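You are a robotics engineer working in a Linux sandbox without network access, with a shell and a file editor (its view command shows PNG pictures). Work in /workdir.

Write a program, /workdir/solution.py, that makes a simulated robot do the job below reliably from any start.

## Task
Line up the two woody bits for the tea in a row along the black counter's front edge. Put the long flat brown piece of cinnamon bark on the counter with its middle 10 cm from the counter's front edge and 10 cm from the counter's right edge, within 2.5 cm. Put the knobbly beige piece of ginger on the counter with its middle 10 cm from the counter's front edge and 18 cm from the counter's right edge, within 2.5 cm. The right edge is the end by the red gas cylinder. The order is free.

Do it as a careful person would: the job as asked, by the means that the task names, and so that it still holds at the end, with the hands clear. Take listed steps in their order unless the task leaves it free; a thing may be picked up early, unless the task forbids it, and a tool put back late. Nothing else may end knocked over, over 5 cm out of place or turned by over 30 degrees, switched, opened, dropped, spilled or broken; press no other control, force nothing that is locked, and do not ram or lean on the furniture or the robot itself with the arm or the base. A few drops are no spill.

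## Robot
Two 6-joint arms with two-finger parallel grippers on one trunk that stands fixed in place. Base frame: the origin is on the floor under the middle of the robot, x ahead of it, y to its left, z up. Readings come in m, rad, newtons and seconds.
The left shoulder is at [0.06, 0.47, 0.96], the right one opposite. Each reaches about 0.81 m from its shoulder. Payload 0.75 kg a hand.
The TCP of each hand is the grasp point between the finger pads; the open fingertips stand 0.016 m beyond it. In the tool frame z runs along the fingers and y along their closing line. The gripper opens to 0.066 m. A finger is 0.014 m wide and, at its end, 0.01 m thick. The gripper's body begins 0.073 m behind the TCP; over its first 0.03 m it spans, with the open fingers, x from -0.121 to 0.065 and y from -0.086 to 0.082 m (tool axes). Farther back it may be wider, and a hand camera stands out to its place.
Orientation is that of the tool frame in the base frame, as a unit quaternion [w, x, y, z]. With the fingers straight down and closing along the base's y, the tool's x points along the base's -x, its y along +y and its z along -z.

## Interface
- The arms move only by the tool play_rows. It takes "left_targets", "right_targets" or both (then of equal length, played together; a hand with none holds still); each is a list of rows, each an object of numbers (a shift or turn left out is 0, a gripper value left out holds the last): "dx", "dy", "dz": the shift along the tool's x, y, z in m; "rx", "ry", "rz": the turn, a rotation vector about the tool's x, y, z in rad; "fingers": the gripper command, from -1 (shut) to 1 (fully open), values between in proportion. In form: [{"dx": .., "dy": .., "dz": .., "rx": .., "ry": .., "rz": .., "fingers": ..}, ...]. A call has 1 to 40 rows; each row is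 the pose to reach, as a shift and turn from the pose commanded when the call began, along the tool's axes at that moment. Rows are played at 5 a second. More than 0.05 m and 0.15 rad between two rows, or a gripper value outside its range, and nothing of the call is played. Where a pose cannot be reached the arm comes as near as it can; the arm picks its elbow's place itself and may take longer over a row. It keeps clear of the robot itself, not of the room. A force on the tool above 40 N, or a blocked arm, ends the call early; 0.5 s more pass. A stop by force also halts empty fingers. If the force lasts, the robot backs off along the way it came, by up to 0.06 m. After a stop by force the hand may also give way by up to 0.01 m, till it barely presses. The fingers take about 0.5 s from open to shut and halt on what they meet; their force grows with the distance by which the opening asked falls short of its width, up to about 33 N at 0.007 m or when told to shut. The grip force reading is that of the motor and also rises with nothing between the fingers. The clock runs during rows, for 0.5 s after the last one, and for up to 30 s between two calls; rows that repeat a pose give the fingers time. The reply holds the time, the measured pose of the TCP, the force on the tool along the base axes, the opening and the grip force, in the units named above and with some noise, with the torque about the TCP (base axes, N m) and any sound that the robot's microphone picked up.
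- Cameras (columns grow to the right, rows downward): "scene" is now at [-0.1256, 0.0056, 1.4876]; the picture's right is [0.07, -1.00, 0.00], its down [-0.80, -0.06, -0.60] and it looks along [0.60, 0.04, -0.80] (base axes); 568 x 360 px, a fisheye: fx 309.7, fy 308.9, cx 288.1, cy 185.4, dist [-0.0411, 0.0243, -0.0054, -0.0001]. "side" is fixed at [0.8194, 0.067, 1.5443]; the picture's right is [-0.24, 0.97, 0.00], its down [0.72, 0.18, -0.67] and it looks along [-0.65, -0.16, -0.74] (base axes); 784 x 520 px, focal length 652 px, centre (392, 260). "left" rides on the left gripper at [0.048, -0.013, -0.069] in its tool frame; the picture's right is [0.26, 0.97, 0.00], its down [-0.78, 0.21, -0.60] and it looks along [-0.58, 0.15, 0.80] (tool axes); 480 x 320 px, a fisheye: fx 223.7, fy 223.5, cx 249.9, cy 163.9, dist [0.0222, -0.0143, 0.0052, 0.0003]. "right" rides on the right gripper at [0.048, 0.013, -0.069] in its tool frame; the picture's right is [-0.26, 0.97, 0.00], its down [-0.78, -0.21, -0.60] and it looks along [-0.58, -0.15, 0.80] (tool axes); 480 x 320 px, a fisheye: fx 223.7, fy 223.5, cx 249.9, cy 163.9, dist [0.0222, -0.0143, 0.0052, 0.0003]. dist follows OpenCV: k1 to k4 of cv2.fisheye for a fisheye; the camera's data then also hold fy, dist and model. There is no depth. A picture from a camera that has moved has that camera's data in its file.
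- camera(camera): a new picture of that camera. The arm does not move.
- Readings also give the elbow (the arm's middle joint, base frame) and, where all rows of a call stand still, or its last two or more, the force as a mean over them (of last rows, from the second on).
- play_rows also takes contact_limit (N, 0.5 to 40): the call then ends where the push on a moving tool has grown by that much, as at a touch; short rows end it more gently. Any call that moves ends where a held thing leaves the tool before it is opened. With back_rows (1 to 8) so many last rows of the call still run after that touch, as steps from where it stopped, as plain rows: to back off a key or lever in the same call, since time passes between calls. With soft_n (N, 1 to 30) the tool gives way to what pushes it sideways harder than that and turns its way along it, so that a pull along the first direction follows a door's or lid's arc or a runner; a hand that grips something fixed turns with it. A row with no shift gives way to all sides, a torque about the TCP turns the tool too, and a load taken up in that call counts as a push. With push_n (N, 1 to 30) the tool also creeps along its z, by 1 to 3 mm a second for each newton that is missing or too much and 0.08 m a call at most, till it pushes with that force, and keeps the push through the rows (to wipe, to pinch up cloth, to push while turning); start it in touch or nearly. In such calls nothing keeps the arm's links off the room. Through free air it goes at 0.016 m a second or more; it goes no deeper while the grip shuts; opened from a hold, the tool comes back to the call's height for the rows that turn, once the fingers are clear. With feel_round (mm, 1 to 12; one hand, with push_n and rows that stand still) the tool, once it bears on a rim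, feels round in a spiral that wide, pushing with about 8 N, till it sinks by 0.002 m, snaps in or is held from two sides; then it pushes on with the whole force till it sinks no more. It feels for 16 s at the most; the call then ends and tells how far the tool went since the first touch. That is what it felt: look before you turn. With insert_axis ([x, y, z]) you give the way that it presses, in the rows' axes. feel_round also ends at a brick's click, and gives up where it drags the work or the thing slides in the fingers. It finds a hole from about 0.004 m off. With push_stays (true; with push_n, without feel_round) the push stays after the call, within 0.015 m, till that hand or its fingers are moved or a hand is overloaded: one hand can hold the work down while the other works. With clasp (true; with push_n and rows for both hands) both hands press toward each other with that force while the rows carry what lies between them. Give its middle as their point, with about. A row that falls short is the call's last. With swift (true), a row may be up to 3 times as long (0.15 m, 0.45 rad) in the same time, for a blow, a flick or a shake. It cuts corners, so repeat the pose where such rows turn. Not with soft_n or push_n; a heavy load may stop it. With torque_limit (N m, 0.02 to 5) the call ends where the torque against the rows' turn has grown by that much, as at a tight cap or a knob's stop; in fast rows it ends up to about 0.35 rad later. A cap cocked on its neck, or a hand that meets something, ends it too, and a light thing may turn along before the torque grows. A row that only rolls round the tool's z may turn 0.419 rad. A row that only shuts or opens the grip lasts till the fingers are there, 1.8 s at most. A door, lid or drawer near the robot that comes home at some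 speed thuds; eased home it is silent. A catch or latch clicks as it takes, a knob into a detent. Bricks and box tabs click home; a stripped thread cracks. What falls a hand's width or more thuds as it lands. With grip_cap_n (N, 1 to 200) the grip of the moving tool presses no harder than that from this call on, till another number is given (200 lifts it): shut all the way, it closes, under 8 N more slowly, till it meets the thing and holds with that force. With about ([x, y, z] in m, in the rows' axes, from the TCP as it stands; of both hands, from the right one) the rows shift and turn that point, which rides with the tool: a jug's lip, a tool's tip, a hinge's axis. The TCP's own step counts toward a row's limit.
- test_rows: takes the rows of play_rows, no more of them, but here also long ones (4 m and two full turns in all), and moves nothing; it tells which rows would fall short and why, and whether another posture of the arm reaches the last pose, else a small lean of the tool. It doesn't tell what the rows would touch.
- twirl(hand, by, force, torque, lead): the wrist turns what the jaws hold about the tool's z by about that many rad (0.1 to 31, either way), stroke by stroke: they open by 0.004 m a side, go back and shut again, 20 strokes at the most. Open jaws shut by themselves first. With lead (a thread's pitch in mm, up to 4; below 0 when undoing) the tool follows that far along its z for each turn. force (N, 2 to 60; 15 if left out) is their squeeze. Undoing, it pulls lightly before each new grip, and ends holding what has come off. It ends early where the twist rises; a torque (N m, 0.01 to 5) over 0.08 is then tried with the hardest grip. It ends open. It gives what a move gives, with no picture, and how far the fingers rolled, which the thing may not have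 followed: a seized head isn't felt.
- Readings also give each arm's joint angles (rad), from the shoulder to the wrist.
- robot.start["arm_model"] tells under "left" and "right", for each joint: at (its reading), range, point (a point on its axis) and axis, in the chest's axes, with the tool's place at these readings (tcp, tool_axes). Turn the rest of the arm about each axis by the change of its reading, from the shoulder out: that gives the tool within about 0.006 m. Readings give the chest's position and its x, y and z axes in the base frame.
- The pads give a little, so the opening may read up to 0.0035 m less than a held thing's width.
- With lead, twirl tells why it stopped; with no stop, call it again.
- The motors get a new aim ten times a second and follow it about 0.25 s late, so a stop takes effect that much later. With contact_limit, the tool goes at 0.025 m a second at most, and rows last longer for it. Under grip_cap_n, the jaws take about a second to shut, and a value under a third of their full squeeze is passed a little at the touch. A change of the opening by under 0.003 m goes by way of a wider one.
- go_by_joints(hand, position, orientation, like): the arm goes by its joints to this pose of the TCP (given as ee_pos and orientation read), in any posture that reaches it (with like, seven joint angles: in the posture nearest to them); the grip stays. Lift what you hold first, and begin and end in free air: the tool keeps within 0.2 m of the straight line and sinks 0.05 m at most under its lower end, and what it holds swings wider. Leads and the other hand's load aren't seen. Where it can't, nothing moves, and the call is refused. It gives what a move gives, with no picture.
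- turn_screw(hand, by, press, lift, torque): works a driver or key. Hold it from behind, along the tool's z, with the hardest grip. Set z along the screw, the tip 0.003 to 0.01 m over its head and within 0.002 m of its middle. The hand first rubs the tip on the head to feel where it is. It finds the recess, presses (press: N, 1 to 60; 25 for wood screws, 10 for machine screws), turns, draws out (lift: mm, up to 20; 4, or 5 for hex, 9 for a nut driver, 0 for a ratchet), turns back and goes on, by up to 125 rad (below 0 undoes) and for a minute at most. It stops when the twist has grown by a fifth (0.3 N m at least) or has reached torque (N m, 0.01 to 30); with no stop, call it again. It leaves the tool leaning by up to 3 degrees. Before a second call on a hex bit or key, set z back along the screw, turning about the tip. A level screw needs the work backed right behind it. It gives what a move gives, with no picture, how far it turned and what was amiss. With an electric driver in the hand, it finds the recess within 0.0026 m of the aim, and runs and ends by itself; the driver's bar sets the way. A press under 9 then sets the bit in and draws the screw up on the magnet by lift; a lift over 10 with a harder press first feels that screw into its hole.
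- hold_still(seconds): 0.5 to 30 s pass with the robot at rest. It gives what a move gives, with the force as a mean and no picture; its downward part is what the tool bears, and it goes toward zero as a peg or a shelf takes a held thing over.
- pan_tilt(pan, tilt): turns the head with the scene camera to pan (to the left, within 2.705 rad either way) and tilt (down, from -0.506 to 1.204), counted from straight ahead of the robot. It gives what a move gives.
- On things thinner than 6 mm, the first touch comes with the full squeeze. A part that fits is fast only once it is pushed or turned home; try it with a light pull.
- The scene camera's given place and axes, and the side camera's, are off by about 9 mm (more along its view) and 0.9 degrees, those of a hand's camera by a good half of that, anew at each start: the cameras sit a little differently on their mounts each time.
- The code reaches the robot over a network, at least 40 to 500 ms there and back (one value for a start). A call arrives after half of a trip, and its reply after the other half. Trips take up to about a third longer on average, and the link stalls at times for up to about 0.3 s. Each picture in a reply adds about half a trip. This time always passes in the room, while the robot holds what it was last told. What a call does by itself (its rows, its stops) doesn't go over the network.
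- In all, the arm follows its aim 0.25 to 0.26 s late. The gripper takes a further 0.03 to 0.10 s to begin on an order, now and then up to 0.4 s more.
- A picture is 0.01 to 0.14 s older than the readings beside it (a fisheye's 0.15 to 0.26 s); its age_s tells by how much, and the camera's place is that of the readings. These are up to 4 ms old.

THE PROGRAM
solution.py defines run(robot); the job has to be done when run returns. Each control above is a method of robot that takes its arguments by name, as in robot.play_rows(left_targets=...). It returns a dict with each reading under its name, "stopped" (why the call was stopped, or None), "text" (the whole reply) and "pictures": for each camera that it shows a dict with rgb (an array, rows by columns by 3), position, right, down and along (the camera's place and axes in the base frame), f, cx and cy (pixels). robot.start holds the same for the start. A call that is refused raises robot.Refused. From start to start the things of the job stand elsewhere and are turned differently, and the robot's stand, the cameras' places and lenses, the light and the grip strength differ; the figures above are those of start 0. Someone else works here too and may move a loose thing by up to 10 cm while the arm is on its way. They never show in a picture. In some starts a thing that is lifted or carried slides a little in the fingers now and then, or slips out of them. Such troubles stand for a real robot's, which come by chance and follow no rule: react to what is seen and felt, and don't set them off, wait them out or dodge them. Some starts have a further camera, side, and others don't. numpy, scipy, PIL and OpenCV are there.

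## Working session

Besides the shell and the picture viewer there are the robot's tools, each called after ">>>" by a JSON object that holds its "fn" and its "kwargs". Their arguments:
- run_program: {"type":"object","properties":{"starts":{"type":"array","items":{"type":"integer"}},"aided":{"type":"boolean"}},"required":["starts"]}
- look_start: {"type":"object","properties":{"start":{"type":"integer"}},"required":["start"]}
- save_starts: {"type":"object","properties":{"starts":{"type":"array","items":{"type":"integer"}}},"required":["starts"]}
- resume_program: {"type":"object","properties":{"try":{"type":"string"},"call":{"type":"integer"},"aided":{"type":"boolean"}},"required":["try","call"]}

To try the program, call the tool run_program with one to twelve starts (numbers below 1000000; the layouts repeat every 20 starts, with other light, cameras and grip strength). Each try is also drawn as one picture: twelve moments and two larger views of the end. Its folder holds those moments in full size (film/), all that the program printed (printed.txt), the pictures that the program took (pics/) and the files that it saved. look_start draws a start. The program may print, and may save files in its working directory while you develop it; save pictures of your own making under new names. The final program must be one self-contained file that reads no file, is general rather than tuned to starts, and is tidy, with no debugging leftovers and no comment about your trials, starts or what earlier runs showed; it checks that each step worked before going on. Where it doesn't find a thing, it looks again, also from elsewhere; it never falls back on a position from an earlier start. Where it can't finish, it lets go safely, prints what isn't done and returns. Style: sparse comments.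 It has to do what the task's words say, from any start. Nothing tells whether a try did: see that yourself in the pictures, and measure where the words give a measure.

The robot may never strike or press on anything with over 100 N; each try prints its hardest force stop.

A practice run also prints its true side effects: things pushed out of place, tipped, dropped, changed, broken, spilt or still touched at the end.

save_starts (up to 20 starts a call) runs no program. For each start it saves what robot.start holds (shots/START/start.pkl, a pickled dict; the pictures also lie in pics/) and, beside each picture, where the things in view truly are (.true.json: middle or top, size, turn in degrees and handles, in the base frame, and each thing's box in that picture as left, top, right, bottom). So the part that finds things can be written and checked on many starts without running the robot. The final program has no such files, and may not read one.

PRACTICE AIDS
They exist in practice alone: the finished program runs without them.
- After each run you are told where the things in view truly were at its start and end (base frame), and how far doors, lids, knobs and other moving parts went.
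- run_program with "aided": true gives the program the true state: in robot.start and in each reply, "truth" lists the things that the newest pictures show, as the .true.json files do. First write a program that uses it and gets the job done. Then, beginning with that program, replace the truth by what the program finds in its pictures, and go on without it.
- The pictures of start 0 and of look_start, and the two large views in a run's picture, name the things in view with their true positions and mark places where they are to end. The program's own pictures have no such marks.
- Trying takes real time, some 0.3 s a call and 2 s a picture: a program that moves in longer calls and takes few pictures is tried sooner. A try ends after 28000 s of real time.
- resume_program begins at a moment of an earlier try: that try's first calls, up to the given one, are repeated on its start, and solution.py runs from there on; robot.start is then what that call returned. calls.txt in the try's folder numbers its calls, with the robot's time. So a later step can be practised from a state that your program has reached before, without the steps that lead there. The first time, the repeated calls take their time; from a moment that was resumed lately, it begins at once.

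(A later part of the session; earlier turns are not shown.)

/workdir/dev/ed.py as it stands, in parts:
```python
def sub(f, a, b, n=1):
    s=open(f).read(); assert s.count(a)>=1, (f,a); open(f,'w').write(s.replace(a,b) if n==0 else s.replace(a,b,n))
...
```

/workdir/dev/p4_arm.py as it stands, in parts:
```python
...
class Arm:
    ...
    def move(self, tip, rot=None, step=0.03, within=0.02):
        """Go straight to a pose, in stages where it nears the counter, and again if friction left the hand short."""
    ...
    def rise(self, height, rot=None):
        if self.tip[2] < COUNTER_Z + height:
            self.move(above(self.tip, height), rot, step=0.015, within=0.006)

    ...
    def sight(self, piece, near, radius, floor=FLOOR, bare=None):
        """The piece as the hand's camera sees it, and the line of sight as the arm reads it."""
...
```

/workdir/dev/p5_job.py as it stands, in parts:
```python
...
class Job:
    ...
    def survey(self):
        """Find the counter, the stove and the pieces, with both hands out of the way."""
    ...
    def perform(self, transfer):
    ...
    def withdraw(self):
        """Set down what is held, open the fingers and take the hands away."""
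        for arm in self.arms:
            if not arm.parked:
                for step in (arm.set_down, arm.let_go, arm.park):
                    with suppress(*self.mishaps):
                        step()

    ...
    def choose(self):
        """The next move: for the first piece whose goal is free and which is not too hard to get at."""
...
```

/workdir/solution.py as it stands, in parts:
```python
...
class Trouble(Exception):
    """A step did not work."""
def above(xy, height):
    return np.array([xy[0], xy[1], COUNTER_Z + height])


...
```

```bash
cd /workdir; sed -n 330,900p solution.py
```

```text
@dataclass
class Grasp:
    arm: "Arm"
    heading: float
    lean: float
    opening: float
    beyond: float = 0.0    # raking fingers come down this far behind the piece's middle

    @cached_property
    def rot(self):
        return hand_rotation(self.heading, self.lean)

    @property
    def stand_off(self):
        """How far back the raised hand must stay for its camera to take in the piece."""
        return 0.025 + 0.24 * self.lean ** 2

    def resembles(self, other):
        return (self.arm is other.arm and abs(self.lean - other.lean) < 0.15
                and abs(wrap(self.heading - other.heading)) < 0.5)


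@dataclass
class Transfer:
    cost: float
    piece: Piece
    grasp: Grasp
    target: np.ndarray
    yaw: float                  # of the piece, once there
    release: Rotation = None    # none: the piece is raked, not lifted


def cheapest(transfers):
    return min(transfers, key=attrgetter("cost"), default=None)


def best_of(grasps, failed=(), count=4):
    """Each arm's cheapest few grasps; those like one that has failed cost more."""
    ranked = sorted(((cost + 1.5 * sum(map(grasp.resembles, failed)), grasp) for cost, grasp in grasps),
                    key=itemgetter(0))
    return [entry for side in NEAREST for entry in [entry for entry in ranked if entry[1].arm.side == side][:count]]


class Layout:
    """What stands on the counter, in the head camera's coordinates."""

    STOPOVERS = ((0.07, 0.16), (0.07, 0.20), (0.07, 0.24), (0.18, 0.13), (0.19, 0.07))

    def __init__(self, counter, stove):
        self.counter, self.stove = counter, stove
        self.found = {}

    def bare(self, xy):
        """Where the counter's top is open to view."""
        inward = self.counter.inward(xy)
        return (inward.min(-1) > 0.005) & (inward[..., 0] < 0.42) & ~self.stove.hides(inward)

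    def miss(self, piece):
        return np.linalg.norm(self.counter.inward(self.found[piece].xy) - piece.goal)

    def others(self, piece):
        return {other: seen for other, seen in self.found.items() if other is not piece}

    def room(self, piece, xy, rot, outline):
        """Distance from the hand, with its tips on the counter at `xy`, to the stove and the other piece."""
        boxes = list(self.stove.boxes)
        for other, seen in self.others(piece).items():
            middle = self.counter.inward(seen.xy)
            half = np.maximum(np.abs(self.counter.axes @ direction(seen.yaw)) * other.size[0], other.size[1]) / 2
            boxes.append([*(middle - half), *(middle + half), COUNTER_Z + other.size[2]])
        boxes = np.array(boxes)[:, None]
        points = above(xy, 0) + rot.apply(outline)
        flat = self.counter.inward(points[:, :2])
        gaps = np.dstack([np.maximum(boxes[..., :2] - flat, flat - boxes[..., 2:4]), points[:, 2] - boxes[..., 4]])
        return (np.linalg.norm(np.maximum(gaps, 0), axis=-1) + np.minimum(gaps.max(-1), 0)).min()

    def way_round(self, source, target):
        """The corner, if any, that keeps a carried piece off the stove; all as distances from the edges."""
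        front, side = self.stove.boxes[0, :2] - 0.06
        if max(source[0], target[0]) < front or max(source[1], target[1]) < side:
            return []
        return [np.minimum(source, target) if (source[0] - target[0]) * (source[1] - target[1]) < 0
                else (min(source[0], target[0]), max(source[1], target[1]))]

    def clearance(self, piece, grasp, xy):
        """The hand's room when it comes down at `xy`; below zero if it cannot."""
        rot = grasp.rot
        raised = above(xy - grasp.stand_off * direction(grasp.heading), 0.13)
        if grasp.arm.reaches(above(xy, 0.08), rot) and grasp.arm.reaches(raised, rot):
            return self.room(piece, xy, rot, hand_outline(grasp.opening))
        return -1.0

    def _effort(self, piece, grasp, xy):
        room = self.clearance(piece, grasp, xy)
        if room < 0.003:
            return np.inf
        return (800 * max(MARGIN - room, 0) + 30 * max(2.5 * MARGIN - room, 0)
                + grasp.arm.strain(above(xy, 0.06), grasp.rot))

    def pinches(self, piece, arms, xy, yaw, leans=range(0, 36, 5)):
        """Ways to take the piece, each with its cost."""
        length, width = piece.size[:2]
        for arm, turn, lean in product(arms, range(0, 360, 10), leans):
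            endwise = abs(wrap(turn, 180)) > 45
            askew = abs(wrap(turn - 90 * endwise, 180))
            if not piece.flat:
                cost = 0.03 * lean + 0.08 * max(lean - 10, 0) + 0.12 * max(lean - 20, 0) + 0.06 * askew + 2.5 * endwise
            elif endwise:
                continue
            else:    # a leaning pinch tends to roll the bark over
                cost = 0.2 * lean + 12 * (lean > 10) + 0.1 * askew + 0.01 * askew ** 2
            span = length if endwise else min(length, width + 0.0004 * askew)
            grasp = Grasp(arm, wrap(yaw + np.radians(turn)), np.radians(lean), span + 0.024)
            cost += self._effort(piece, grasp, xy)
            if cost < np.inf:
                yield cost, grasp

    def rakes(self, piece, arms):
        """Ways to set the fingers down behind the piece or, for want of room, on it; each with its cost."""
        seen = self.found[piece]
        for arm, side, askew, lean, on_it in product(arms, (-90, 90), range(-30, 31, 10), range(5, 36, 5), (0, 1)):
            heading = wrap(seen.yaw + np.radians(side + askew))
            beyond = 0.007 if on_it else 0.018 + 0.015 * np.tan(np.radians(abs(askew)))
            grasp = Grasp(arm, heading, np.radians(lean), 0.062, beyond)
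            cost = self._effort(piece, grasp, seen.xy + beyond * direction(heading))
            if cost < np.inf:
                yield cost + 0.04 * lean + 0.12 * max(lean - 10, 0) + 0.003 * askew ** 2 + 5 * on_it, grasp

    def blocked(self, piece, xy):
        return any(np.linalg.norm(other.xy - xy) < 0.048 for other in self.others(piece).values())

    def carries(self, piece, pinches, yaw, target):
        """Ways to set the piece down at `target` after one of these pinches."""
        for (cost, grasp), turn, tip in product(pinches, range(-90, 91, 15), range(0, 21, 4)):
            rot = hand_rotation(grasp.heading + np.radians(turn), grasp.lean + np.radians(tip))
            if not grasp.arm.reaches(above(target, CARRY + 0.02), rot):
                continue
            room = self.room(piece, target, rot, hand_outline(grasp.opening))
            if room > 0:
                more = 0.2 * tip + 0.01 * abs(turn) + 300 * max(2 * MARGIN - room, 0)
                more += grasp.arm.strain(above(target, CARRY), rot)
                yield Transfer(cost + more, piece, grasp, target, yaw + np.radians(turn), rot)

    def drags(self, piece, rakes):
        """Ways to rake the piece out to where a level hand has room for it."""
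        for cost, grasp in rakes:
            for pull in np.arange(0.03, 0.11, 0.015):
                target = self.found[piece].xy - pull * direction(grasp.heading)
                if self.counter.inward(target).min() < 0.055 or self._effort(piece, grasp, target) > cost + 3:
                    break
                yield Transfer(cost + 3 * pull, piece, grasp, target, grasp.heading + np.pi / 2)

    def onward(self, first, arms):
        """What it will cost to get on to the goal after a first move."""
        pinches = best_of(self.pinches(first.piece, arms, first.target, first.yaw, (0, 10, 20)), count=1)
        last = cheapest(self.carries(first.piece, pinches, first.yaw, self.counter.point(first.piece.goal)))
        return min([cost + 6 for cost, _ in pinches] + [last.cost if last else 20])

    def transfer(self, piece, arms, failed):
        """The best next move for the piece, if there is one: to its goal, or to an easier place on the way."""
        seen, goal = self.found[piece], self.counter.point(piece.goal)
        pinches = best_of(self.pinches(piece, arms, seen.xy, seen.yaw), failed)
        ways = [] if self.blocked(piece, goal) else list(self.carries(piece, pinches, seen.yaw, goal))
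        if all(way.cost > DETOUR + 1 for way in ways):
            firsts = [cheapest(self.carries(piece, pinches[::2], seen.yaw, xy))
                      for xy in self.counter.point(self.STOPOVERS)
                      if not self.blocked(piece, xy) and np.linalg.norm(xy - seen.xy) > 0.03]
            if piece.flat:
                firsts += self.drags(piece, best_of(self.rakes(piece, arms), failed, 3))
            ways += [replace(first, cost=first.cost + DETOUR + self.onward(first, arms)) for first in firsts if first]
        return cheapest(ways)


# ---------------------------------------------------------------- moving

class Arm:
    """One arm, steered by the point between its fingertips."""

    def __init__(self, robot, side):
        self.robot, self.side = robot, side
        self.shoulder = np.add(robot.start["chest position"], robot.start["arm_model"][side]["point"][1])
        self.camera_shift = np.zeros(3)
        self.tilt = Rotation.identity()    # from the hand's rotation as read to the true one
        self.offset = np.zeros(2)          # from the head camera's coordinates to this arm's
        self.parked = self.holding = self.calibrated = False
        self._read(robot.start)

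    def _read(self, reply):
        self.rot = Rotation.from_quat(np.roll(reply[self.side + "_orientation"], -1))
        self.tip = np.array(reply[self.side + "_ee_pos"]) + self.rot.apply([0, 0, TIP])
        self.width = reply[self.side + "_width"]
        self.load = reply[self.side + "_wrist_force"][2]

    def _posture(self, tip, rot):
        """The wrist centre as seen from the shoulder, and the hand's twist against the arm."""
        out = tip - rot.apply([0, 0, WRIST]) - self.shoulder
        ahead = rot.apply([-1, 0, 0])
        return out, abs(wrap(np.arctan2(ahead[1], ahead[0]) - np.arctan2(out[1], out[0])))

    def strain(self, tip, rot):
        out, twist = self._posture(tip, rot)
        return 70 * max(np.linalg.norm(out) - EASY_REACH, 0) + 0.3 * twist

    def reaches(self, tip, rot):
        out, twist = self._posture(tip, rot)
        return np.linalg.norm(out) < REACH and np.linalg.norm(out[:2]) > NEAREST[self.side] and twist < 2.0

    def play(self, rows, **options):
        reply = self.robot.play_rows(**{self.side + "_targets": rows}, **options)
        self._read(reply)
        if reply["stopped"]:
            raise Trouble(reply["stopped"])

    def _rows(self, tip, rot, step):
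        shift = self.rot.inv().apply(tip - self.tip)
        turn = np.zeros(3) if rot is None else (self.rot.inv() * self.tilt.inv() * rot).as_rotvec()
        count = int(min(max(np.linalg.norm(shift) / step, np.linalg.norm(turn) / 0.12) + 1, 39))
        rows = []
        for share in np.arange(1, count + 1) / count:
            swing = np.array([0, 0, TIP]) - Rotation.from_rotvec(turn * share).apply([0, 0, TIP])
            values = np.concatenate([shift * share + swing, turn * share])
            rows.append(dict(zip(("dx", "dy", "dz", "rx", "ry", "rz"), map(float, values))))
        return rows + rows[-1:]

    def move(self, tip, rot=None, step=0.03, within=0.02):
        """Go straight to a pose, in stages where it nears the counter, and again if friction left the hand short."""
        self.parked = False
        while COUNTER_Z + 0.55 * min(self.tip[2] - COUNTER_Z, 0.12) > tip[2]:
            height = self.tip[2]
            self.play(self._rows(above(tip, 0.6 * (height - COUNTER_Z)), rot, step))
            if self.tip[2] > height - 0.001:
                break
        for _ in range(3):
            self.play(self._rows(tip, rot, step))
            if np.linalg.norm(tip - self.tip) < within:
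                return
        if np.linalg.norm(tip - self.tip) > 0.025:
            raise Trouble(f"the {self.side} arm does not get to its place")

    def rise(self, height, rot=None):
        if self.tip[2] < COUNTER_Z + height:
            self.move(above(self.tip, height), rot, step=0.015, within=0.006)

    def nudge(self, shift):
        self.play(self._rows(self.tip + shift, None, 0.01))

    def touch_down(self, xy):
        """Lower the fingertips until they stall on the counter, then take the load off them."""
        self.move(above(xy, 0.018), step=0.008)
        lag, drag = 0.0, max(self.load, 4)
        for _ in range(40):
            height = self.tip[2]
            if height < COUNTER_Z - 0.02:
                break
            self.nudge(np.append((xy - self.tip[:2]) * (0.0 if lag else 0.4), -STEP))
            sunk = height - self.tip[2]
            if sunk > 0.5 * STEP:
                lag, drag = 0.0, self.load
                continue
            lag += STEP - sunk
            if lag > 1.4 * STEP and self.load > max(drag, 4) + 6:
                self.nudge(UP * min(lag + STEP, 0.008))
                return
        raise Trouble(f"the {self.side} hand does not find the counter")

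    def fingers(self, opening, **options):
        self.play([{"fingers": float(np.clip(2 * opening / JAWS - 1, -1, 1))}] * 3, **options)

    def look(self):
        view = View(self.robot.camera(camera=self.side)["pictures"][self.side])
        view.origin = self.tip + self.tilt.apply(view.origin + self.rot.apply(self.camera_shift) - self.tip)
        view.axes = self.tilt.apply(view.axes)
        return view

    def sight(self, piece, near, radius, floor=FLOOR, bare=None):
        """The piece as the hand's camera sees it, and the line of sight as the arm reads it."""
        z = floor + piece.seen_at
        for _ in range(2):
            view = self.look()
            span = radius + 0.045
            plan = Plan(view, near - span, near + span, z, 0.0007)
            spots = warm_spots(plan, bare(plan.xy) if bare else plan.seen)
            seen = best_match(piece, [spot for spot in spots if np.linalg.norm(spot.xy - near) < radius])
            if seen:
                camera, ray = self.tilt.inv().apply([view.origin - self.tip, np.append(seen.xy, z) - view.origin])
                return seen, (self.tip, self.tip + camera, ray)
        raise Trouble(f"the {self.side} hand does not see the {piece.name}")

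    def locate(self, piece, near, radius, over, heights, rot, looks, bare=None):
        """Sight the piece from two heights; with the earlier `looks`, that tells how the hand truly stands."""
        for height in heights:
            self.move(above(over, height), rot, step=0.02)
            seen, look = self.sight(piece, near, radius, bare=bare)
            looks.append(look)
            near, radius, over, bare = seen.xy, 0.025, self.tip[:2], None
        tilt, places = reconcile(looks, FLOOR + piece.seen_at)
        if np.ptp(places, axis=0).max() > 0.008 or tilt.magnitude() > 0.35:
            raise Trouble(f"the {piece.name} has moved")
        turn, self.tilt = (tilt * self.tilt.inv()).as_rotvec(), tilt
        seen.xy, seen.yaw = places[-1], seen.yaw + turn[2]
        return seen, turn[:2]

    def drag(self, shift):
        """Slide the fingertips over the counter."""
        self.play(self._rows(self.tip + np.append(shift, -0.003), None, 0.004))

    def grip(self, piece):
        self.fingers(0, grip_cap_n=GRIP_N)
        self.holding = True
        self.check_hold(piece)

    def check_hold(self, piece):
        self.holding = self.width > 0.4 * piece.size[1]
        if not self.holding:
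            raise Trouble(f"the {piece.name} is not in the fingers")

    def set_down(self):
        """Lower whatever is still in the fingers onto the counter."""
        if self.holding:
            self.fingers(0)
            if self.width > 0.003:
                self.touch_down(self.tip[:2])

    def let_go(self):
        self.holding = False
        for _ in range(2):
            self.fingers(self.width + 0.008)
        self.rise(0.05)

    def park(self):
        """Out of the head camera's view, with the fingers towards the back wall."""
        if self.parked:
            return
        if self.tip[2] < COUNTER_Z + 0.13:
            inward = self.shoulder[:2] - self.tip[:2]
            self.rise(0.05)
            self.move(above(self.tip[:2] + 0.05 * inward, 0.14))
        self.move(np.array([0.49, 0.72 * self.shoulder[1], 1.09]), hand_rotation(0, np.radians(55)), step=0.04)
        self.parked = True

    def calibrate(self):
        """Place the hand's camera by where it sees the shut fingertips."""
        self.fingers(0)
        view = self.look()
        edge = self.tip + self.rot.apply([0.007, 0, 0])
        guess = view.project(edge)
        outward = view.project(edge + self.rot.apply([0, 0, 0.005])) - guess
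        apex = finger_apex(view, guess, outward / np.linalg.norm(outward))
        if apex is not None:
            line = edge - view.origin
            self.camera_shift = self.rot.inv().apply(line - view.ray(apex) * np.linalg.norm(line))
        self.calibrated = True


# ---------------------------------------------------------------- the job

class Job:
    HEAD_POSES = ((0.05, 0.92), (-0.25, 1.05), (0.35, 0.85))
    VANTAGES = ((0.14, 0.14), (0.30, 0.13), (0.12, 0.38), (0.12, 0.58))
    ROUNDS = 16

    def __init__(self, robot):
        self.robot = robot
        self.arms = (Arm(robot, "right"), Arm(robot, "left"))
        self.layout = None
        self.failed = {piece: [] for piece in PIECES}
        self.moves = dict.fromkeys(PIECES, 0)
        self.mishaps = (Trouble, robot.Refused)

    def overlook(self, pan, tilt):
        self.robot.pan_tilt(pan=pan, tilt=tilt)
        self.robot.hold_still(seconds=0.5)
        view = View(self.robot.camera(camera="scene")["pictures"]["scene"])
        counter = Counter(view)
        layout = Layout(counter, Stove(view, counter))
        for piece in PIECES:
            plan = Plan(view, counter.corner - 0.05, counter.corner + (0.48, 0.7), COUNTER_Z + piece.seen_at, 0.0015)
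            seen = best_match(piece, warm_spots(plan, layout.bare(plan.xy)))
            if seen:
                layout.found[piece] = seen
        return layout

    def hunt(self, piece):
        """Look for the piece from nearer by, with the hands' cameras."""
        rot, back = hand_rotation(0, 0.2), np.array([0.05, 0])
        for xy in self.layout.counter.point(self.VANTAGES):
            arm = min(self.arms, key=lambda arm: abs(arm.shoulder[1] - xy[1]))
            with suppress(Trouble):
                arm.fingers(JAWS)
                arm.move(above(xy - back, 0.2), rot)
                near = arm.sight(piece, xy, 0.16, bare=self.layout.bare)[0].xy
                seen = arm.locate(piece, near, 0.04, near - back, (0.2, 0.14), rot, [])[0]
                self.layout.found[piece] = replace(seen, xy=seen.xy - arm.offset)
            arm.park()
            if piece in self.layout.found:
                return

    def survey(self):
        """Find the counter, the stove and the pieces, with both hands out of the way."""
        self.layout = None
        for arm in self.arms:
            arm.park()
            if not arm.calibrated:
                arm.calibrate()
        for pose in self.HEAD_POSES:
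            try:
                layout = self.overlook(*pose)
            except Trouble as trouble:
                print(trouble)
                continue
            if self.layout is None or len(layout.found) > len(self.layout.found):
                self.layout = layout
            if len(layout.found) == len(PIECES):
                return
        if self.layout is None:
            raise Trouble("the counter was not found")
        for piece in PIECES:
            if piece not in self.layout.found:
                self.hunt(piece)

    def square_up(self, piece, planned, seen):
        """The planned grasp, turned to the piece as the hand's camera sees it."""
        arm, expected = planned.arm, self.layout.found[piece]
        shift = seen.xy - expected.xy - arm.offset
        turned = wrap(seen.yaw - expected.yaw, np.pi)
        if np.linalg.norm(shift) > 0.042 or (piece.flat and abs(turned) > 0.35):
            arm.offset = arm.offset + 0.25 * shift
            raise Trouble(f"the {piece.name} has moved")
        grasp = replace(planned, heading=planned.heading + np.clip(turned, -0.6, 0.6))
        return grasp if piece.flat or self.layout.clearance(piece, grasp, expected.xy) > MARGIN else planned

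    def line_up(self, piece, planned):
        """Bring the level hand just over the piece; gives the piece's place and the grasp."""
        arm, looks = planned.arm, []
        xy = self.layout.found[piece].xy + arm.offset
        over = xy - planned.stand_off * direction(planned.heading)
        arm.fingers(max(planned.opening, 0.045))
        arm.move(above(over, 0.15), planned.rot)
        seen = arm.locate(piece, xy, 0.07, over, (0.13, 0.085), planned.rot, looks)[0]
        grasp = self.square_up(piece, planned, seen)
        for _ in range(3):
            over = seen.xy - 0.08 * grasp.lean ** 2 * direction(grasp.heading)
            seen, turn = arm.locate(piece, seen.xy, 0.035, over, (0.075, 0.035), grasp.rot, looks)
            if piece.flat:
                grasp = self.square_up(piece, planned, seen)
            if abs(turn @ direction(grasp.heading)) < 0.045 and np.linalg.norm(turn) < 0.09:
                break
        else:
            raise Trouble(f"the {arm.side} hand does not come level")
        arm.fingers(grasp.opening)
        arm.move(above(seen.xy, piece.size[2] + 0.017), grasp.rot, step=0.01)
        return arm.sight(piece, seen.xy, 0.015)[0].xy, grasp

    def straddle(self, piece, planned, slack):
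        """Set the open fingers down on both sides of the piece; gives its place and the hand's direction."""
        arm = planned.arm
        xy, grasp = self.line_up(piece, planned)
        ahead, aside = direction(grasp.heading), direction(grasp.heading + np.pi / 2)
        lead = (0.01 if piece.flat else 0.007) * grasp.lean    # a leaning pad meets the counter with its rear corner
        for _ in range(3):
            arm.touch_down(xy + lead * ahead)
            with suppress(Trouble):
                xy = arm.sight(piece, xy, 0.02, floor=arm.tip[2] - 0.007 * grasp.lean)[0].xy
            off = xy - arm.tip[:2]
            if abs(off @ ahead + lead) < slack and abs(off @ aside) < 0.005:
                arm.offset = xy - self.layout.found[piece].xy
                return xy, ahead
            arm.rise(piece.size[2] + 0.017)
        raise Trouble(f"the fingers do not come down round the {piece.name}")

    def rake(self, transfer):
        piece, arm = transfer.piece, transfer.grasp.arm
        pull = np.linalg.norm(transfer.target - self.layout.found[piece].xy)
        xy, ahead = self.straddle(piece, transfer.grasp, 0.02)
        arm.rise(0.018)
        arm.fingers(0.014)
        arm.touch_down(xy + transfer.grasp.beyond * ahead)
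        arm.drag(-(pull + transfer.grasp.beyond - 0.01) * ahead)
        arm.nudge(np.append(0.006 * ahead, 0.008))
        arm.rise(0.05)

    def carry(self, transfer):
        piece, arm, counter = transfer.piece, transfer.grasp.arm, self.layout.counter
        source = counter.inward(self.layout.found[piece].xy)
        xy, ahead = self.straddle(piece, transfer.grasp, 0.007 if piece.flat else 0.004)
        held_ahead = (xy - arm.tip[:2]) @ ahead
        arm.grip(piece)
        arm.nudge(0.008 * UP)
        arm.rise(CARRY)
        arm.check_hold(piece)
        ahead = transfer.release.apply([-1, 0, 0])[:2]
        spot = transfer.target + arm.offset - held_ahead * ahead / np.linalg.norm(ahead)
        for corner in self.layout.way_round(source, counter.inward(transfer.target)):
            arm.move(above(counter.point(corner) + arm.offset, CARRY), step=0.015)
        arm.move(above(spot, CARRY), transfer.release, step=0.015, within=0.008)
        arm.check_hold(piece)
        arm.touch_down(spot)
        arm.check_hold(piece)
        arm.let_go()

    def perform(self, transfer):
        try:
            (self.rake if transfer.release is None else self.carry)(transfer)
        except self.mishaps:
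            self.failed[transfer.piece].append(transfer.grasp)
            raise
        self.moves[transfer.piece] += 1

    def withdraw(self):
        """Set down what is held, open the fingers and take the hands away."""
        for arm in self.arms:
            if not arm.parked:
                for step in (arm.set_down, arm.let_go, arm.park):
                    with suppress(*self.mishaps):
                        step()

    def astray(self):
        """The pieces that were found, but not near enough to their goals."""
        return [piece for piece in self.layout.found
                if self.layout.miss(piece) > (AIM if self.moves[piece] < 5 else ENOUGH)]

    def choose(self):
        """The next move: for the first piece whose goal is free and which is not too hard to get at."""
        layout = self.layout
        ways = []
        for piece in sorted(self.astray(), key=lambda piece: layout.blocked(piece, layout.counter.point(piece.goal))):
            ways.append(layout.transfer(piece, self.arms, self.failed[piece]))
            if ways[-1] and ways[-1].cost < 15:
                break
        return cheapest(filter(None, ways))

    def work(self):
        """Look, make one move, and look again, until both pieces are seen in their places."""
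        for _ in range(self.ROUNDS):
            try:
                self.survey()
                transfer = self.choose()
                if transfer is None:
                    return
                self.perform(transfer)
            except self.mishaps as mishap:
                print(f"{mishap}; looking again")
                self.withdraw()
        with suppress(*self.mishaps):
            self.survey()

    def report(self):
        for piece in PIECES:
            if self.layout is None or piece not in self.layout.found:
                print(f"Not done: the {piece.name} was not found.")
            elif self.layout.miss(piece) > TOLERANCE:
                print(f"Not done: the {piece.name} lies {100 * self.layout.miss(piece):.1f} cm from its place.")
            else:
                print(f"The {piece.name} lies {100 * self.layout.miss(piece):.1f} cm from its place.")


def run(robot):
    job = Job(robot)
    job.work()
    job.report()
```

```bash
cd /workdir; cat dev/final.sh; cat dev/ed.py; grep -n "rise(\|locate(\|bare" dev/p4_arm.py dev/p5_job.py; sed -n '/def perform/,$p' dev/p5_job.py; cat dev/p8_run.py; python3 - <<'E'
import ast,re
src=open('/workdir/solution.py').read()
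t=ast.parse(src)
names=set()
for n in t.body:
    if isinstance(n,(ast.Import,ast.ImportFrom)):
        names|={(a.asname or a.name) for a in n.names}
    elif isinstance(n,ast.Assign):
        for x in ast.walk(n.targets[0]):
            if isinstance(x,ast.Name): names.add(x.id)
for n in ast.walk(t):
    if isinstance(n,(ast.FunctionDef,ast.ClassDef)): names.add(n.name)
for n in sorted(names):
    c=len(re.findall(r'\b'+n+r'\b',src))
    if c<2: print('unused',n)
for f in ast.walk(t):
    if isinstance(f,ast.FunctionDef):
        used={x.id for x in ast.walk(f) if isinstance(x,ast.Name) and isinstance(x.ctx,ast.Load)}
        for a in f.args.args:
            if a.arg not in used and a.arg!='self': print('unused arg',f.name,a.arg)
        for x in ast.walk(f):
            if isinstance(x,ast.Name) and isinstance(x.ctx,ast.Store) and x.id not in used and x.id!='_': print('unused var',f.name,x.id)
print(max(len(l) for l in src.splitlines()))
E
```

```text
cd /workdir/dev; cat p1_head.py p2_see.py p3_plan.py p4_arm.py p5_job.py p8_run.py | grep -v -E '^ *(note\(|log( =|\.append))' > ../solution.py
def sub(f, a, b, n=1):
    s=open(f).read(); assert s.count(a)>=1, (f,a); open(f,'w').write(s.replace(a,b) if n==0 else s.replace(a,b,n))
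def between(f, a, b, new):
    s=open(f).read(); i=s.index(a); j=s.index(b,i) if b else len(s); open(f,'w').write(s[:i]+new+s[j:])
dev/p4_arm.py:69:    def rise(self, height, rot=None):
dev/p4_arm.py:109:    def sight(self, piece, near, radius, floor=FLOOR, bare=None):
dev/p4_arm.py:116:            spots = warm_spots(plan, bare(plan.xy) if bare else plan.seen)
dev/p4_arm.py:124:    def locate(self, piece, near, radius, over, heights, rot, looks, bare=None):
dev/p4_arm.py:128:            seen, look = self.sight(piece, near, radius, bare=bare)
dev/p4_arm.py:130:            near, radius, over, bare = seen.xy, 0.025, self.tip[:2], None
dev/p4_arm.py:165:        self.rise(0.05)
dev/p4_arm.py:173:            self.rise(0.05)
dev/p5_job.py:26:            seen = best_match(piece, warm_spots(plan, layout.bare(plan.xy)))
dev/p5_job.py:39:                near = arm.sight(piece, xy, 0.16, bare=self.layout.bare)[0].xy
dev/p5_job.py:40:                seen = arm.locate(piece, near, 0.04, near - back, (0.2, 0.14), rot, [])[0]
dev/p5_job.py:87:        seen = arm.locate(piece, xy, 0.07, over, (0.13, 0.085), planned.rot, looks)[0]
dev/p5_job.py:91:            seen, turn = arm.locate(piece, seen.xy, 0.035, over, (0.075, 0.035), grasp.rot, looks)
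dev/p5_job.py:118:            arm.rise(piece.size[2] + 0.017)
dev/p5_job.py:125:        arm.rise(0.018)
dev/p5_job.py:131:        arm.rise(0.05)
dev/p5_job.py:142:        arm.rise(CARRY)
    def perform(self, transfer):
        note('grasp', transfer.piece.name, transfer.grasp.arm.side, np.degrees([transfer.grasp.heading, transfer.grasp.lean]), 'rake' if transfer.release is None else 'wide', 'cost', transfer.cost, 'room', self.layout.clearance(transfer.piece, transfer.grasp, self.layout.found[transfer.piece].xy), transfer.grasp.beyond, 'to', self.layout.counter.inward(transfer.target), transfer.release is not None and np.degrees((transfer.release * FINGERS_DOWN.inv()).as_euler('ZYX')[:2]))
        try:
            (self.rake if transfer.release is None else self.carry)(transfer)
        except self.mishaps:
            self.failed[transfer.piece].append(transfer.grasp)
            raise
        self.moves[transfer.piece] += 1

    def withdraw(self):
        """Set down what is held, open the fingers and take the hands away."""
        for arm in self.arms:
            if not arm.parked:
                for step in (arm.set_down, arm.let_go, arm.park):
                    with suppress(*self.mishaps):
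                        step()

    def astray(self):
        """The pieces that were found, but not near enough to their goals."""
        return [piece for piece in self.layout.found
                if self.layout.miss(piece) > (AIM if self.moves[piece] < 5 else ENOUGH)]

    def choose(self):
        """The next move: for the first piece whose goal is free and which is not too hard to get at."""
        layout = self.layout
        ways = []
        for piece in sorted(self.astray(), key=lambda piece: layout.blocked(piece, layout.counter.point(piece.goal))):
            ways.append(layout.transfer(piece, self.arms, self.failed[piece]))
            if ways[-1] and ways[-1].cost < 15:
                break
        return cheapest(filter(None, ways))

    def work(self):
        """Look, make one move, and look again, until both pieces are seen in their places."""
        for _ in range(self.ROUNDS):
            try:
                self.survey()
                transfer = self.choose()
                if transfer is None:
                    return
                self.perform(transfer)
            except self.mishaps as mishap:
                print(f"{mishap}; looking again")
                note('TROUBLE', mishap)
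                self.withdraw()
        with suppress(*self.mishaps):
            self.survey()

    def report(self):
        for piece in PIECES:
            if self.layout is None or piece not in self.layout.found:
                print(f"Not done: the {piece.name} was not found.")
            elif self.layout.miss(piece) > TOLERANCE:
                print(f"Not done: the {piece.name} lies {100 * self.layout.miss(piece):.1f} cm from its place.")
            else:
                print(f"The {piece.name} lies {100 * self.layout.miss(piece):.1f} cm from its place.")


def run(robot):
    job = Job(robot)
    job.work()
    job.report()
unused run
119
```

```bash
cd /workdir/dev; cp ../solution.py old/solution_ctx3.py; python3 - <<'E'
from ed import *
sub('p4_arm.py','def rise(self, height, rot=None):','def rise(self, height):')
sub('p4_arm.py','self.move(above(self.tip, height), rot, step=0.015, within=0.006)','self.move(above(self.tip, height), step=0.015, within=0.006)')
sub('p4_arm.py','heights, rot, looks, bare=None):','heights, rot, looks):')
sub('p4_arm.py','self.sight(piece, near, radius, bare=bare)','self.sight(piece, near, radius)')
sub('p4_arm.py','near, radius, over, bare = seen.xy, 0.025, self.tip[:2], None','near, radius, over = seen.xy, 0.025, self.tip[:2]')
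sub('p5_job.py','''        try:
            (self.rake if transfer.release is None else self.carry)(transfer)
        except self.mishaps:
            self.failed[transfer.piece].append(transfer.grasp)
            raise
        self.moves[transfer.piece] += 1
''','''        piece = transfer.piece
        source = self.layout.found[piece].xy
        try:
            (self.rake if transfer.release is None else self.carry)(transfer)
            self.moves[piece] += 1
            self.survey()
            seen = self.layout.found.get(piece)
            if seen and np.linalg.norm(seen.xy - source) < 0.3 * np.linalg.norm(transfer.target - source):
                raise Trouble(f"the {piece.name} has not come along")
        except self.mishaps:
            self.failed[piece].append(transfer.grasp)
            raise
''')
sub('p5_job.py','''    def perform(self, transfer):
''','''    def perform(self, transfer):
        """Make the move, then see that it has worked."""
''')
sub('p5_job.py','''            try:
                self.survey()
                transfer = self.choose()''','''            try:
                if self.layout is None:
                    self.survey()
                transfer = self.choose()''')
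sub('p5_job.py','''                self.withdraw()
        with suppress(*self.mishaps):
            self.survey()
''','''                self.withdraw()
                self.layout = None
        with suppress(*self.mishaps):
            self.survey()
''')
E
sh final.sh; cd ..; diff dev/old/solution_ctx3.py solution.py; python3 -c "import solution"; rm -rf __pycache__
```

```text
570c570
<     def rise(self, height, rot=None):
---
>     def rise(self, height):
572c572
<             self.move(above(self.tip, height), rot, step=0.015, within=0.006)
---
>             self.move(above(self.tip, height), step=0.015, within=0.006)
619c619
<     def locate(self, piece, near, radius, over, heights, rot, looks, bare=None):
---
>     def locate(self, piece, near, radius, over, heights, rot, looks):
623c623
<             seen, look = self.sight(piece, near, radius, bare=bare)
---
>             seen, look = self.sight(piece, near, radius)
625c625
<             near, radius, over, bare = seen.xy, 0.025, self.tip[:2], None
---
>             near, radius, over = seen.xy, 0.025, self.tip[:2]
831a832,834
>         """Make the move, then see that it has worked."""
>         piece = transfer.piece
>         source = self.layout.found[piece].xy
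833a837,841
>             self.moves[piece] += 1
>             self.survey()
>             seen = self.layout.found.get(piece)
>             if seen and np.linalg.norm(seen.xy - source) < 0.3 * np.linalg.norm(transfer.target - source):
>                 raise Trouble(f"the {piece.name} has not come along")
835c843
<             self.failed[transfer.piece].append(transfer.grasp)
---
>             self.failed[piece].append(transfer.grasp)
837d844
<         self.moves[transfer.piece] += 1
866c873,874
<                 self.survey()
---
>                 if self.layout is None:
>                     self.survey()
873a882
>                 self.layout = None
```

>>> {"fn": "run_program", "kwargs": {"starts": [1000,1001,1002,1003,1004,1005,1006,1007,1008,1009]}}

```text
start 1000: the program ran to its end; ended at 230 s after 185 calls; force stops 0; side effects: none; picture: runs/019_start1000/film.png
truly, at the start (base frame, m): cinnamon bark piece middle [0.353, 0.04, 0.852], turned -70.0 degrees; right counter end top [0.4, -0.07, 0.85], turned -90.0 degrees; ginger piece middle [0.397, -0.171, 0.857], turned 3.0 degrees; right burner knob middle [0.387, 0.247, 0.906], turned to 0.0 degrees (shut 0.0, open 165.0); right pan support middle [0.565, 0.229, 0.953], turned -92.0 degrees; gas stove middle [0.559, 0.356, 0.906], turned -92.0 degrees
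truly, at the end (base frame, m): cinnamon bark piece middle [0.303, -0.097, 0.852], turned -48.0 degrees; right counter end top [0.4, -0.07, 0.85], turned -90.0 degrees; ginger piece middle [0.304, -0.02, 0.857], turned -8.0 degrees; gas stove middle [0.559, 0.356, 0.906], turned -92.0 degrees; right pan support middle [0.565, 0.229, 0.953], turned -92.0 degrees; left pan support middle [0.573, 0.499, 0.953], turned -92.0 degrees; right burner knob middle [0.387, 0.247, 0.906], turned to 0.0 degrees (shut 0.0, open 165.0); left burner knob middle [0.395, 0.516, 0.906], turned to 0.0 degrees (shut 0.0, open 165.0); marble pestle middle [0.385, 0.69, 0.865], turned -134.0 degrees; gas hose middle [0.679, -0.239, 0.743]
truly, parts that move: right burner knob turns from 0 (shut) to 165 (open) degrees: 0 at the start, 0 to 0 on the way, 0 at the end; left burner knob turns from 0 (shut) to 165 (open) degrees: 0 at the start, 0 to 0 on the way, 0 at the end; right pantry cupboard door turns from 0 (shut) to 108 (open) degrees: 0 at the start, 0 to 0 on the way, 0 at the end; gas regulator switch turns from 0 (shut) to 90 (open) degrees: 90 at the start, 90 to 90 on the way, 90 at the end
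The cinnamon lies 0.3 cm from its place.
The ginger lies 0.3 cm from its place.

start 1001: the program ran to its end; ended at 358 s after 258 calls; force stops 0; side effects: none; picture: runs/019_start1001/film.png
truly, at the start (base frame, m): cinnamon bark piece middle [0.339, 0.185, 0.852], turned -70.0 degrees; right counter end top [0.4, -0.02, 0.85], turned -90.0 degrees; ginger piece middle [0.411, 0.021, 0.857], turned 129.0 degrees; right burner knob middle [0.387, 0.297, 0.906], turned to 0.0 degrees (shut 0.0, open 165.0); right pan support middle [0.565, 0.279, 0.953], turned -92.0 degrees; gas stove middle [0.559, 0.406, 0.906], turned -92.0 degrees; left burner knob middle [0.395, 0.567, 0.906], turned to 0.0 degrees (shut 0.0, open 165.0)
truly, at the end (base frame, m): cinnamon bark piece middle [0.301, -0.051, 0.852], turned -55.0 degrees; right counter end top [0.4, -0.02, 0.85], turned -90.0 degrees; ginger piece middle [0.298, 0.026, 0.857], turned 141.0 degrees; right pan support middle [0.565, 0.279, 0.953], turned -92.0 degrees; right burner knob middle [0.387, 0.297, 0.906], turned to 0.0 degrees (shut 0.0, open 165.0); gas stove middle [0.559, 0.406, 0.906], turned -92.0 degrees; left pan support middle [0.573, 0.549, 0.953], turned -92.0 degrees; left burner knob middle [0.395, 0.567, 0.906], turned to 0.0 degrees (shut 0.0, open 165.0); gas hose middle [0.679, -0.188, 0.743]
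truly, parts that move: right burner knob turns from 0 (shut) to 165 (open) degrees: 0 at the start, 0 to 0 on the way, 0 at the end; left burner knob turns from 0 (shut) to 165 (open) degrees: 0 at the start, 0 to 0 on the way, 0 at the end; right pantry cupboard door turns from 0 (shut) to 108 (open) degrees: 0 at the start, 0 to 0 on the way, 0 at the end
The cinnamon lies 0.1 cm from its place.
The ginger lies 0.5 cm from its place.

start 1002: the program ran to its end; ended at 269 s after 236 calls; force stops 0; side effects: none; picture: runs/019_start1002/film.png
truly, at the start (base frame, m): cinnamon bark piece middle [0.254, 0.24, 0.852], turned -70.0 degrees; right counter end top [0.4, -0.02, 0.85], turned -90.0 degrees; ginger piece middle [0.383, 0.055, 0.857], turned 25.0 degrees; right burner knob middle [0.387, 0.297, 0.906], turned to 0.0 degrees (shut 0.0, open 165.0); right pan support middle [0.565, 0.279, 0.953], turned -92.0 degrees; gas stove middle [0.559, 0.406, 0.906], turned -92.0 degrees; left burner knob middle [0.395, 0.566, 0.906], turned to 0.0 degrees (shut 0.0, open 165.0); left pan support middle [0.573, 0.549, 0.953], turned -92.0 degrees; marble pestle middle [0.385, 0.74, 0.865], turned -134.0 degrees
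truly, at the end (base frame, m): cinnamon bark piece middle [0.301, -0.051, 0.852], turned -69.0 degrees; right counter end top [0.4, -0.02, 0.85], turned -90.0 degrees; ginger piece middle [0.294, 0.027, 0.857], turned 34.0 degrees; right pan support middle [0.565, 0.279, 0.953], turned -92.0 degrees; gas stove middle [0.559, 0.406, 0.906], turned -92.0 degrees; right burner knob middle [0.387, 0.297, 0.906], turned to 0.0 degrees (shut 0.0, open 165.0); left pan support middle [0.573, 0.549, 0.953], turned -92.0 degrees; left burner knob middle [0.395, 0.566, 0.906], turned to 0.0 degrees (shut 0.0, open 165.0); gas hose middle [0.679, -0.189, 0.743]
truly, parts that move: right burner knob turns from 0 (shut) to 165 (open) degrees: 0 at the start, 0 to 0 on the way, 0 at the end; left burner knob turns from 0 (shut) to 165 (open) degrees: 0 at the start, 0 to 0 on the way, 0 at the end; right pantry cupboard door turns from 0 (shut) to 108 (open) degrees: 0 at the start, 0 to 0 on the way, 0 at the end
stopped in row 5 (left hand): the held thing left the tool; the commanded pose is now the measured one; looking again
The cinnamon lies 0.3 cm from its place.
The ginger lies 0.1 cm from its place.

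start 1003: the program ran to its end; ended at 159 s after 141 calls; force stops 0; side effects: none; picture: runs/019_start1003/film.png
truly, at the start (base frame, m): cinnamon bark piece middle [0.272, 0.02, 0.852], turned -70.0 degrees; right counter end top [0.4, -0.07, 0.85], turned -90.0 degrees; ginger piece middle [0.361, -0.039, 0.857], turned -2.0 degrees; right burner knob middle [0.387, 0.247, 0.906], turned to 0.0 degrees (shut 0.0, open 165.0); right pan support middle [0.565, 0.229, 0.953], turned -92.0 degrees; gas stove middle [0.559, 0.356, 0.906], turned -92.0 degrees; left burner knob middle [0.395, 0.516, 0.906], turned to 0.0 degrees (shut 0.0, open 165.0)
truly, at the end (base frame, m): cinnamon bark piece middle [0.295, -0.104, 0.852], turned -70.0 degrees; right counter end top [0.4, -0.07, 0.85], turned -90.0 degrees; ginger piece middle [0.296, -0.021, 0.857], turned 5.0 degrees; gas stove middle [0.559, 0.356, 0.906], turned -92.0 degrees; right pan support middle [0.565, 0.229, 0.953], turned -92.0 degrees; left pan support middle [0.573, 0.499, 0.953], turned -92.0 degrees; right burner knob middle [0.387, 0.247, 0.906], turned to 0.0 degrees (shut 0.0, open 165.0); left burner knob middle [0.395, 0.516, 0.906], turned to 0.0 degrees (shut 0.0, open 165.0); marble pestle middle [0.385, 0.69, 0.865], turned -134.0 degrees; gas hose middle [0.679, -0.239, 0.743]
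truly, parts that move: right burner knob turns from 0 (shut) to 165 (open) degrees: 0 at the start, 0 to 0 on the way, 0 at the end; left burner knob turns from 0 (shut) to 165 (open) degrees: 0 at the start, 0 to 0 on the way, 0 at the end; right pantry cupboard door turns from 0 (shut) to 108 (open) degrees: 0 at the start, 0 to 0 on the way, 0 at the end
The cinnamon lies 0.2 cm from its place.
The ginger lies 0.2 cm from its place.

start 1004: the program ran to its end; ended at 292 s after 190 calls; force stops 0; side effects: none; picture: runs/019_start1004/film.png
truly, at the start (base frame, m): cinnamon bark piece middle [0.333, 0.077, 0.852], turned -70.0 degrees; right counter end top [0.4, -0.02, 0.85], turned -90.0 degrees; ginger piece middle [0.369, -0.104, 0.857], turned -69.0 degrees; right burner knob middle [0.387, 0.297, 0.906], turned to 0.0 degrees (shut 0.0, open 165.0); right pan support middle [0.565, 0.279, 0.953], turned -92.0 degrees; gas stove middle [0.559, 0.406, 0.906], turned -92.0 degrees; left burner knob middle [0.395, 0.566, 0.906], turned to 0.0 degrees (shut 0.0, open 165.0); left pan support middle [0.573, 0.549, 0.953], turned -92.0 degrees
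truly, at the end (base frame, m): cinnamon bark piece middle [0.302, -0.057, 0.852], turned -75.0 degrees; right counter end top [0.4, -0.02, 0.85], turned -90.0 degrees; ginger piece middle [0.297, 0.031, 0.857], turned -110.0 degrees; right pan support middle [0.565, 0.279, 0.953], turned -92.0 degrees; right burner knob middle [0.387, 0.297, 0.906], turned to 0.0 degrees (shut 0.0, open 165.0); gas stove middle [0.559, 0.406, 0.906], turned -92.0 degrees; left pan support middle [0.573, 0.549, 0.953], turned -92.0 degrees; left burner knob middle [0.395, 0.566, 0.906], turned to 0.0 degrees (shut 0.0, open 165.0); gas hose middle [0.679, -0.189, 0.743]
truly, parts that move: right burner knob turns from 0 (shut) to 165 (open) degrees: 0 at the start, 0 to 0 on the way, 0 at the end; left burner knob turns from 0 (shut) to 165 (open) degrees: 0 at the start, 0 to 0 on the way, 0 at the end; right pantry cupboard door turns from 0 (shut) to 108 (open) degrees: 0 at the start, 0 to 0 on the way, 0 at the end; gas regulator switch turns from 0 (shut) to 90 (open) degrees: 90 at the start, 90 to 90 on the way, 90 at the end
The cinnamon lies 0.6 cm from its place.
The ginger lies 0.6 cm from its place.

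start 1005: the program ran to its end; ended at 168 s after 133 calls; force stops 0; side effects: none; picture: runs/019_start1005/film.png
truly, at the start (base frame, m): cinnamon bark piece middle [0.281, 0.175, 0.852], turned -70.0 degrees; right counter end top [0.4, -0.02, 0.85], turned -90.0 degrees; ginger piece middle [0.375, 0.037, 0.857], turned 75.0 degrees; right burner knob middle [0.387, 0.297, 0.906], turned to 0.0 degrees (shut 0.0, open 165.0); right pan support middle [0.565, 0.279, 0.953], turned -92.0 degrees; gas stove middle [0.559, 0.406, 0.906], turned -92.0 degrees; gas hose middle [0.679, -0.189, 0.743]; left burner knob middle [0.395, 0.566, 0.906], turned to 0.0 degrees (shut 0.0, open 165.0)
truly, at the end (base frame, m): cinnamon bark piece middle [0.3, -0.052, 0.852], turned -72.0 degrees; right counter end top [0.4, -0.02, 0.85], turned -90.0 degrees; ginger piece middle [0.3, 0.026, 0.857], turned 74.0 degrees; right pan support middle [0.565, 0.279, 0.953], turned -92.0 degrees; right burner knob middle [0.387, 0.297, 0.906], turned to 0.0 degrees (shut 0.0, open 165.0); gas stove middle [0.559, 0.406, 0.906], turned -92.0 degrees; left pan support middle [0.573, 0.549, 0.953], turned -92.0 degrees; left burner knob middle [0.395, 0.566, 0.906], turned to 0.0 degrees (shut 0.0, open 165.0); gas hose middle [0.679, -0.189, 0.743]
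truly, parts that move: right burner knob turns from 0 (shut) to 165 (open) degrees: 0 at the start, 0 to 0 on the way, 0 at the end; left burner knob turns from 0 (shut) to 165 (open) degrees: 0 at the start, 0 to 0 on the way, 0 at the end; right pantry cupboard door turns from 0 (shut) to 108 (open) degrees: 0 at the start, 0 to 0 on the way, 0 at the end
The cinnamon lies 0.0 cm from its place.
The ginger lies 0.2 cm from its place.

start 1006: the program ran to its end; ended at 220 s after 184 calls; force stops 0; side effects: none; picture: runs/019_start1006/film.png
truly, at the start (base frame, m): cinnamon bark piece middle [0.271, 0.27, 0.852], turned -70.0 degrees; right counter end top [0.4, -0.02, 0.85], turned -90.0 degrees; ginger piece middle [0.382, 0.047, 0.857], turned 75.0 degrees; right burner knob middle [0.387, 0.297, 0.906], turned to 0.0 degrees (shut 0.0, open 165.0); right pan support middle [0.565, 0.279, 0.953], turned -92.0 degrees; gas stove middle [0.559, 0.406, 0.906], turned -92.0 degrees; left burner knob middle [0.395, 0.567, 0.906], turned to 0.0 degrees (shut 0.0, open 165.0); left pan support middle [0.573, 0.549, 0.953], turned -92.0 degrees
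truly, at the end (base frame, m): cinnamon bark piece middle [0.298, -0.053, 0.852], turned -71.0 degrees; right counter end top [0.4, -0.02, 0.85], turned -90.0 degrees; ginger piece middle [0.3, 0.032, 0.857], turned 54.0 degrees; right pan support middle [0.565, 0.279, 0.953], turned -92.0 degrees; gas stove middle [0.559, 0.406, 0.906], turned -92.0 degrees; right burner knob middle [0.387, 0.297, 0.906], turned to 0.0 degrees (shut 0.0, open 165.0); left pan support middle [0.573, 0.549, 0.953], turned -92.0 degrees; left burner knob middle [0.395, 0.567, 0.906], turned to 0.0 degrees (shut 0.0, open 165.0); gas hose middle [0.679, -0.188, 0.743]
truly, parts that move: right burner knob turns from 0 (shut) to 165 (open) degrees: 0 at the start, 0 to 0 on the way, 0 at the end; left burner knob turns from 0 (shut) to 165 (open) degrees: 0 at the start, 0 to 0 on the way, 0 at the end; right pantry cupboard door turns from 0 (shut) to 108 (open) degrees: 0 at the start, 0 to 0 on the way, 0 at the end
The cinnamon lies 0.2 cm from its place.
The ginger lies 0.5 cm from its place.

start 1007: the program ran to its end; ended at 249 s after 195 calls; force stops 0; side effects: none; picture: runs/019_start1007/film.png
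truly, at the start (base frame, m): cinnamon bark piece middle [0.386, 0.191, 0.852], turned -70.0 degrees; right counter end top [0.45, -0.02, 0.85], turned -90.0 degrees; ginger piece middle [0.409, -0.005, 0.857], turned -11.0 degrees; right burner knob middle [0.437, 0.297, 0.906], turned to 0.0 degrees (shut 0.0, open 165.0); right pan support middle [0.615, 0.279, 0.953], turned -92.0 degrees; gas stove middle [0.609, 0.406, 0.906], turned -92.0 degrees; left burner knob middle [0.445, 0.566, 0.906], turned to 0.0 degrees (shut 0.0, open 165.0); left pan support middle [0.623, 0.549, 0.953], turned -92.0 degrees
truly, at the end (base frame, m): cinnamon bark piece middle [0.349, -0.059, 0.852], turned -62.0 degrees; right counter end top [0.45, -0.02, 0.85], turned -90.0 degrees; ginger piece middle [0.347, 0.029, 0.857], turned -5.0 degrees; right burner knob middle [0.437, 0.297, 0.906], turned to 0.0 degrees (shut 0.0, open 165.0); right pan support middle [0.615, 0.279, 0.953], turned -92.0 degrees; gas stove middle [0.609, 0.406, 0.906], turned -92.0 degrees; left pan support middle [0.623, 0.549, 0.953], turned -92.0 degrees; left burner knob middle [0.445, 0.566, 0.906], turned to 0.0 degrees (shut 0.0, open 165.0)
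truly, parts that move: right burner knob turns from 0 (shut) to 165 (open) degrees: 0 at the start, 0 to 0 on the way, 0 at the end; left burner knob turns from 0 (shut) to 165 (open) degrees: 0 at the start, 0 to 0 on the way, 0 at the end; right pantry cupboard door turns from 0 (shut) to 108 (open) degrees: 0 at the start, 0 to 0 on the way, 0 at the end
The cinnamon lies 0.9 cm from its place.
The ginger lies 0.3 cm from its place.

start 1008: the program ran to its end; ended at 191 s after 132 calls; force stops 0; side effects: none; picture: runs/019_start1008/film.png
truly, at the start (base frame, m): cinnamon bark piece middle [0.263, 0.014, 0.852], turned -70.0 degrees; right counter end top [0.4, -0.07, 0.85], turned -90.0 degrees; ginger piece middle [0.377, -0.106, 0.857], turned 90.0 degrees; right burner knob middle [0.387, 0.247, 0.906], turned to 0.0 degrees (shut 0.0, open 165.0); right pan support middle [0.565, 0.229, 0.953], turned -92.0 degrees; gas stove middle [0.559, 0.356, 0.906], turned -92.0 degrees; left burner knob middle [0.395, 0.517, 0.906], turned to 0.0 degrees (shut 0.0, open 165.0)
truly, at the end (base frame, m): cinnamon bark piece middle [0.305, -0.095, 0.852], turned -69.0 degrees; right counter end top [0.4, -0.07, 0.85], turned -90.0 degrees; ginger piece middle [0.302, -0.018, 0.857], turned 84.0 degrees; right pan support middle [0.565, 0.229, 0.953], turned -92.0 degrees; gas stove middle [0.559, 0.356, 0.906], turned -92.0 degrees; right burner knob middle [0.387, 0.247, 0.906], turned to 0.0 degrees (shut 0.0, open 165.0); left pan support middle [0.573, 0.499, 0.953], turned -92.0 degrees; left burner knob middle [0.395, 0.517, 0.906], turned to 0.0 degrees (shut 0.0, open 165.0); gas hose middle [0.679, -0.238, 0.743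]; marble pestle middle [0.385, 0.69, 0.865], turned -134.0 degrees
truly, parts that move: right burner knob turns from 0 (shut) to 165 (open) degrees: 0 at the start, 0 to 0 on the way, 0 at the end; left burner knob turns from 0 (shut) to 165 (open) degrees: 0 at the start, 0 to 0 on the way, 0 at the end; right pantry cupboard door turns from 0 (shut) to 108 (open) degrees: 0 at the start, 0 to 0 on the way, 0 at the end; gas regulator switch turns from 0 (shut) to 90 (open) degrees: 90 at the start, 90 to 90 on the way, 90 at the end
The cinnamon lies 0.5 cm from its place.
The ginger lies 0.2 cm from its place.

start 1009: the program ran to its end; ended at 168 s after 129 calls; force stops 0; side effects: none; picture: runs/019_start1009/film.png
truly, at the start (base frame, m): cinnamon bark piece middle [0.291, 0.169, 0.852], turned -70.0 degrees; right counter end top [0.4, -0.02, 0.85], turned -90.0 degrees; ginger piece middle [0.422, -0.092, 0.857], turned -71.0 degrees; right burner knob middle [0.387, 0.297, 0.906], turned to 0.0 degrees (shut 0.0, open 165.0); right pan support middle [0.565, 0.279, 0.953], turned -92.0 degrees; gas stove middle [0.559, 0.406, 0.906], turned -92.0 degrees
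truly, at the end (base frame, m): cinnamon bark piece middle [0.295, -0.055, 0.852], turned -71.0 degrees; right counter end top [0.4, -0.02, 0.85], turned -90.0 degrees; ginger piece middle [0.301, 0.03, 0.857], turned -96.0 degrees; right pan support middle [0.565, 0.279, 0.953], turned -92.0 degrees; right burner knob middle [0.387, 0.297, 0.906], turned to 0.0 degrees (shut 0.0, open 165.0); gas stove middle [0.559, 0.406, 0.906], turned -92.0 degrees; left pan support middle [0.573, 0.549, 0.953], turned -92.0 degrees; left burner knob middle [0.395, 0.566, 0.906], turned to 0.0 degrees (shut 0.0, open 165.0); gas hose middle [0.679, -0.189, 0.743]
truly, parts that move: right burner knob turns from 0 (shut) to 165 (open) degrees: 0 at the start, 0 to 0 on the way, 0 at the end; left burner knob turns from 0 (shut) to 165 (open) degrees: 0 at the start, 0 to 0 on the way, 0 at the end; right pantry cupboard door turns from 0 (shut) to 108 (open) degrees: 0 at the start, 0 to 0 on the way, 0 at the end; gas regulator switch turns from 0 (shut) to 90 (open) degrees: 90 at the start, 90 to 90 on the way, 90 at the end
The cinnamon lies 0.7 cm from its place.
The ginger lies 0.1 cm from its place.
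```

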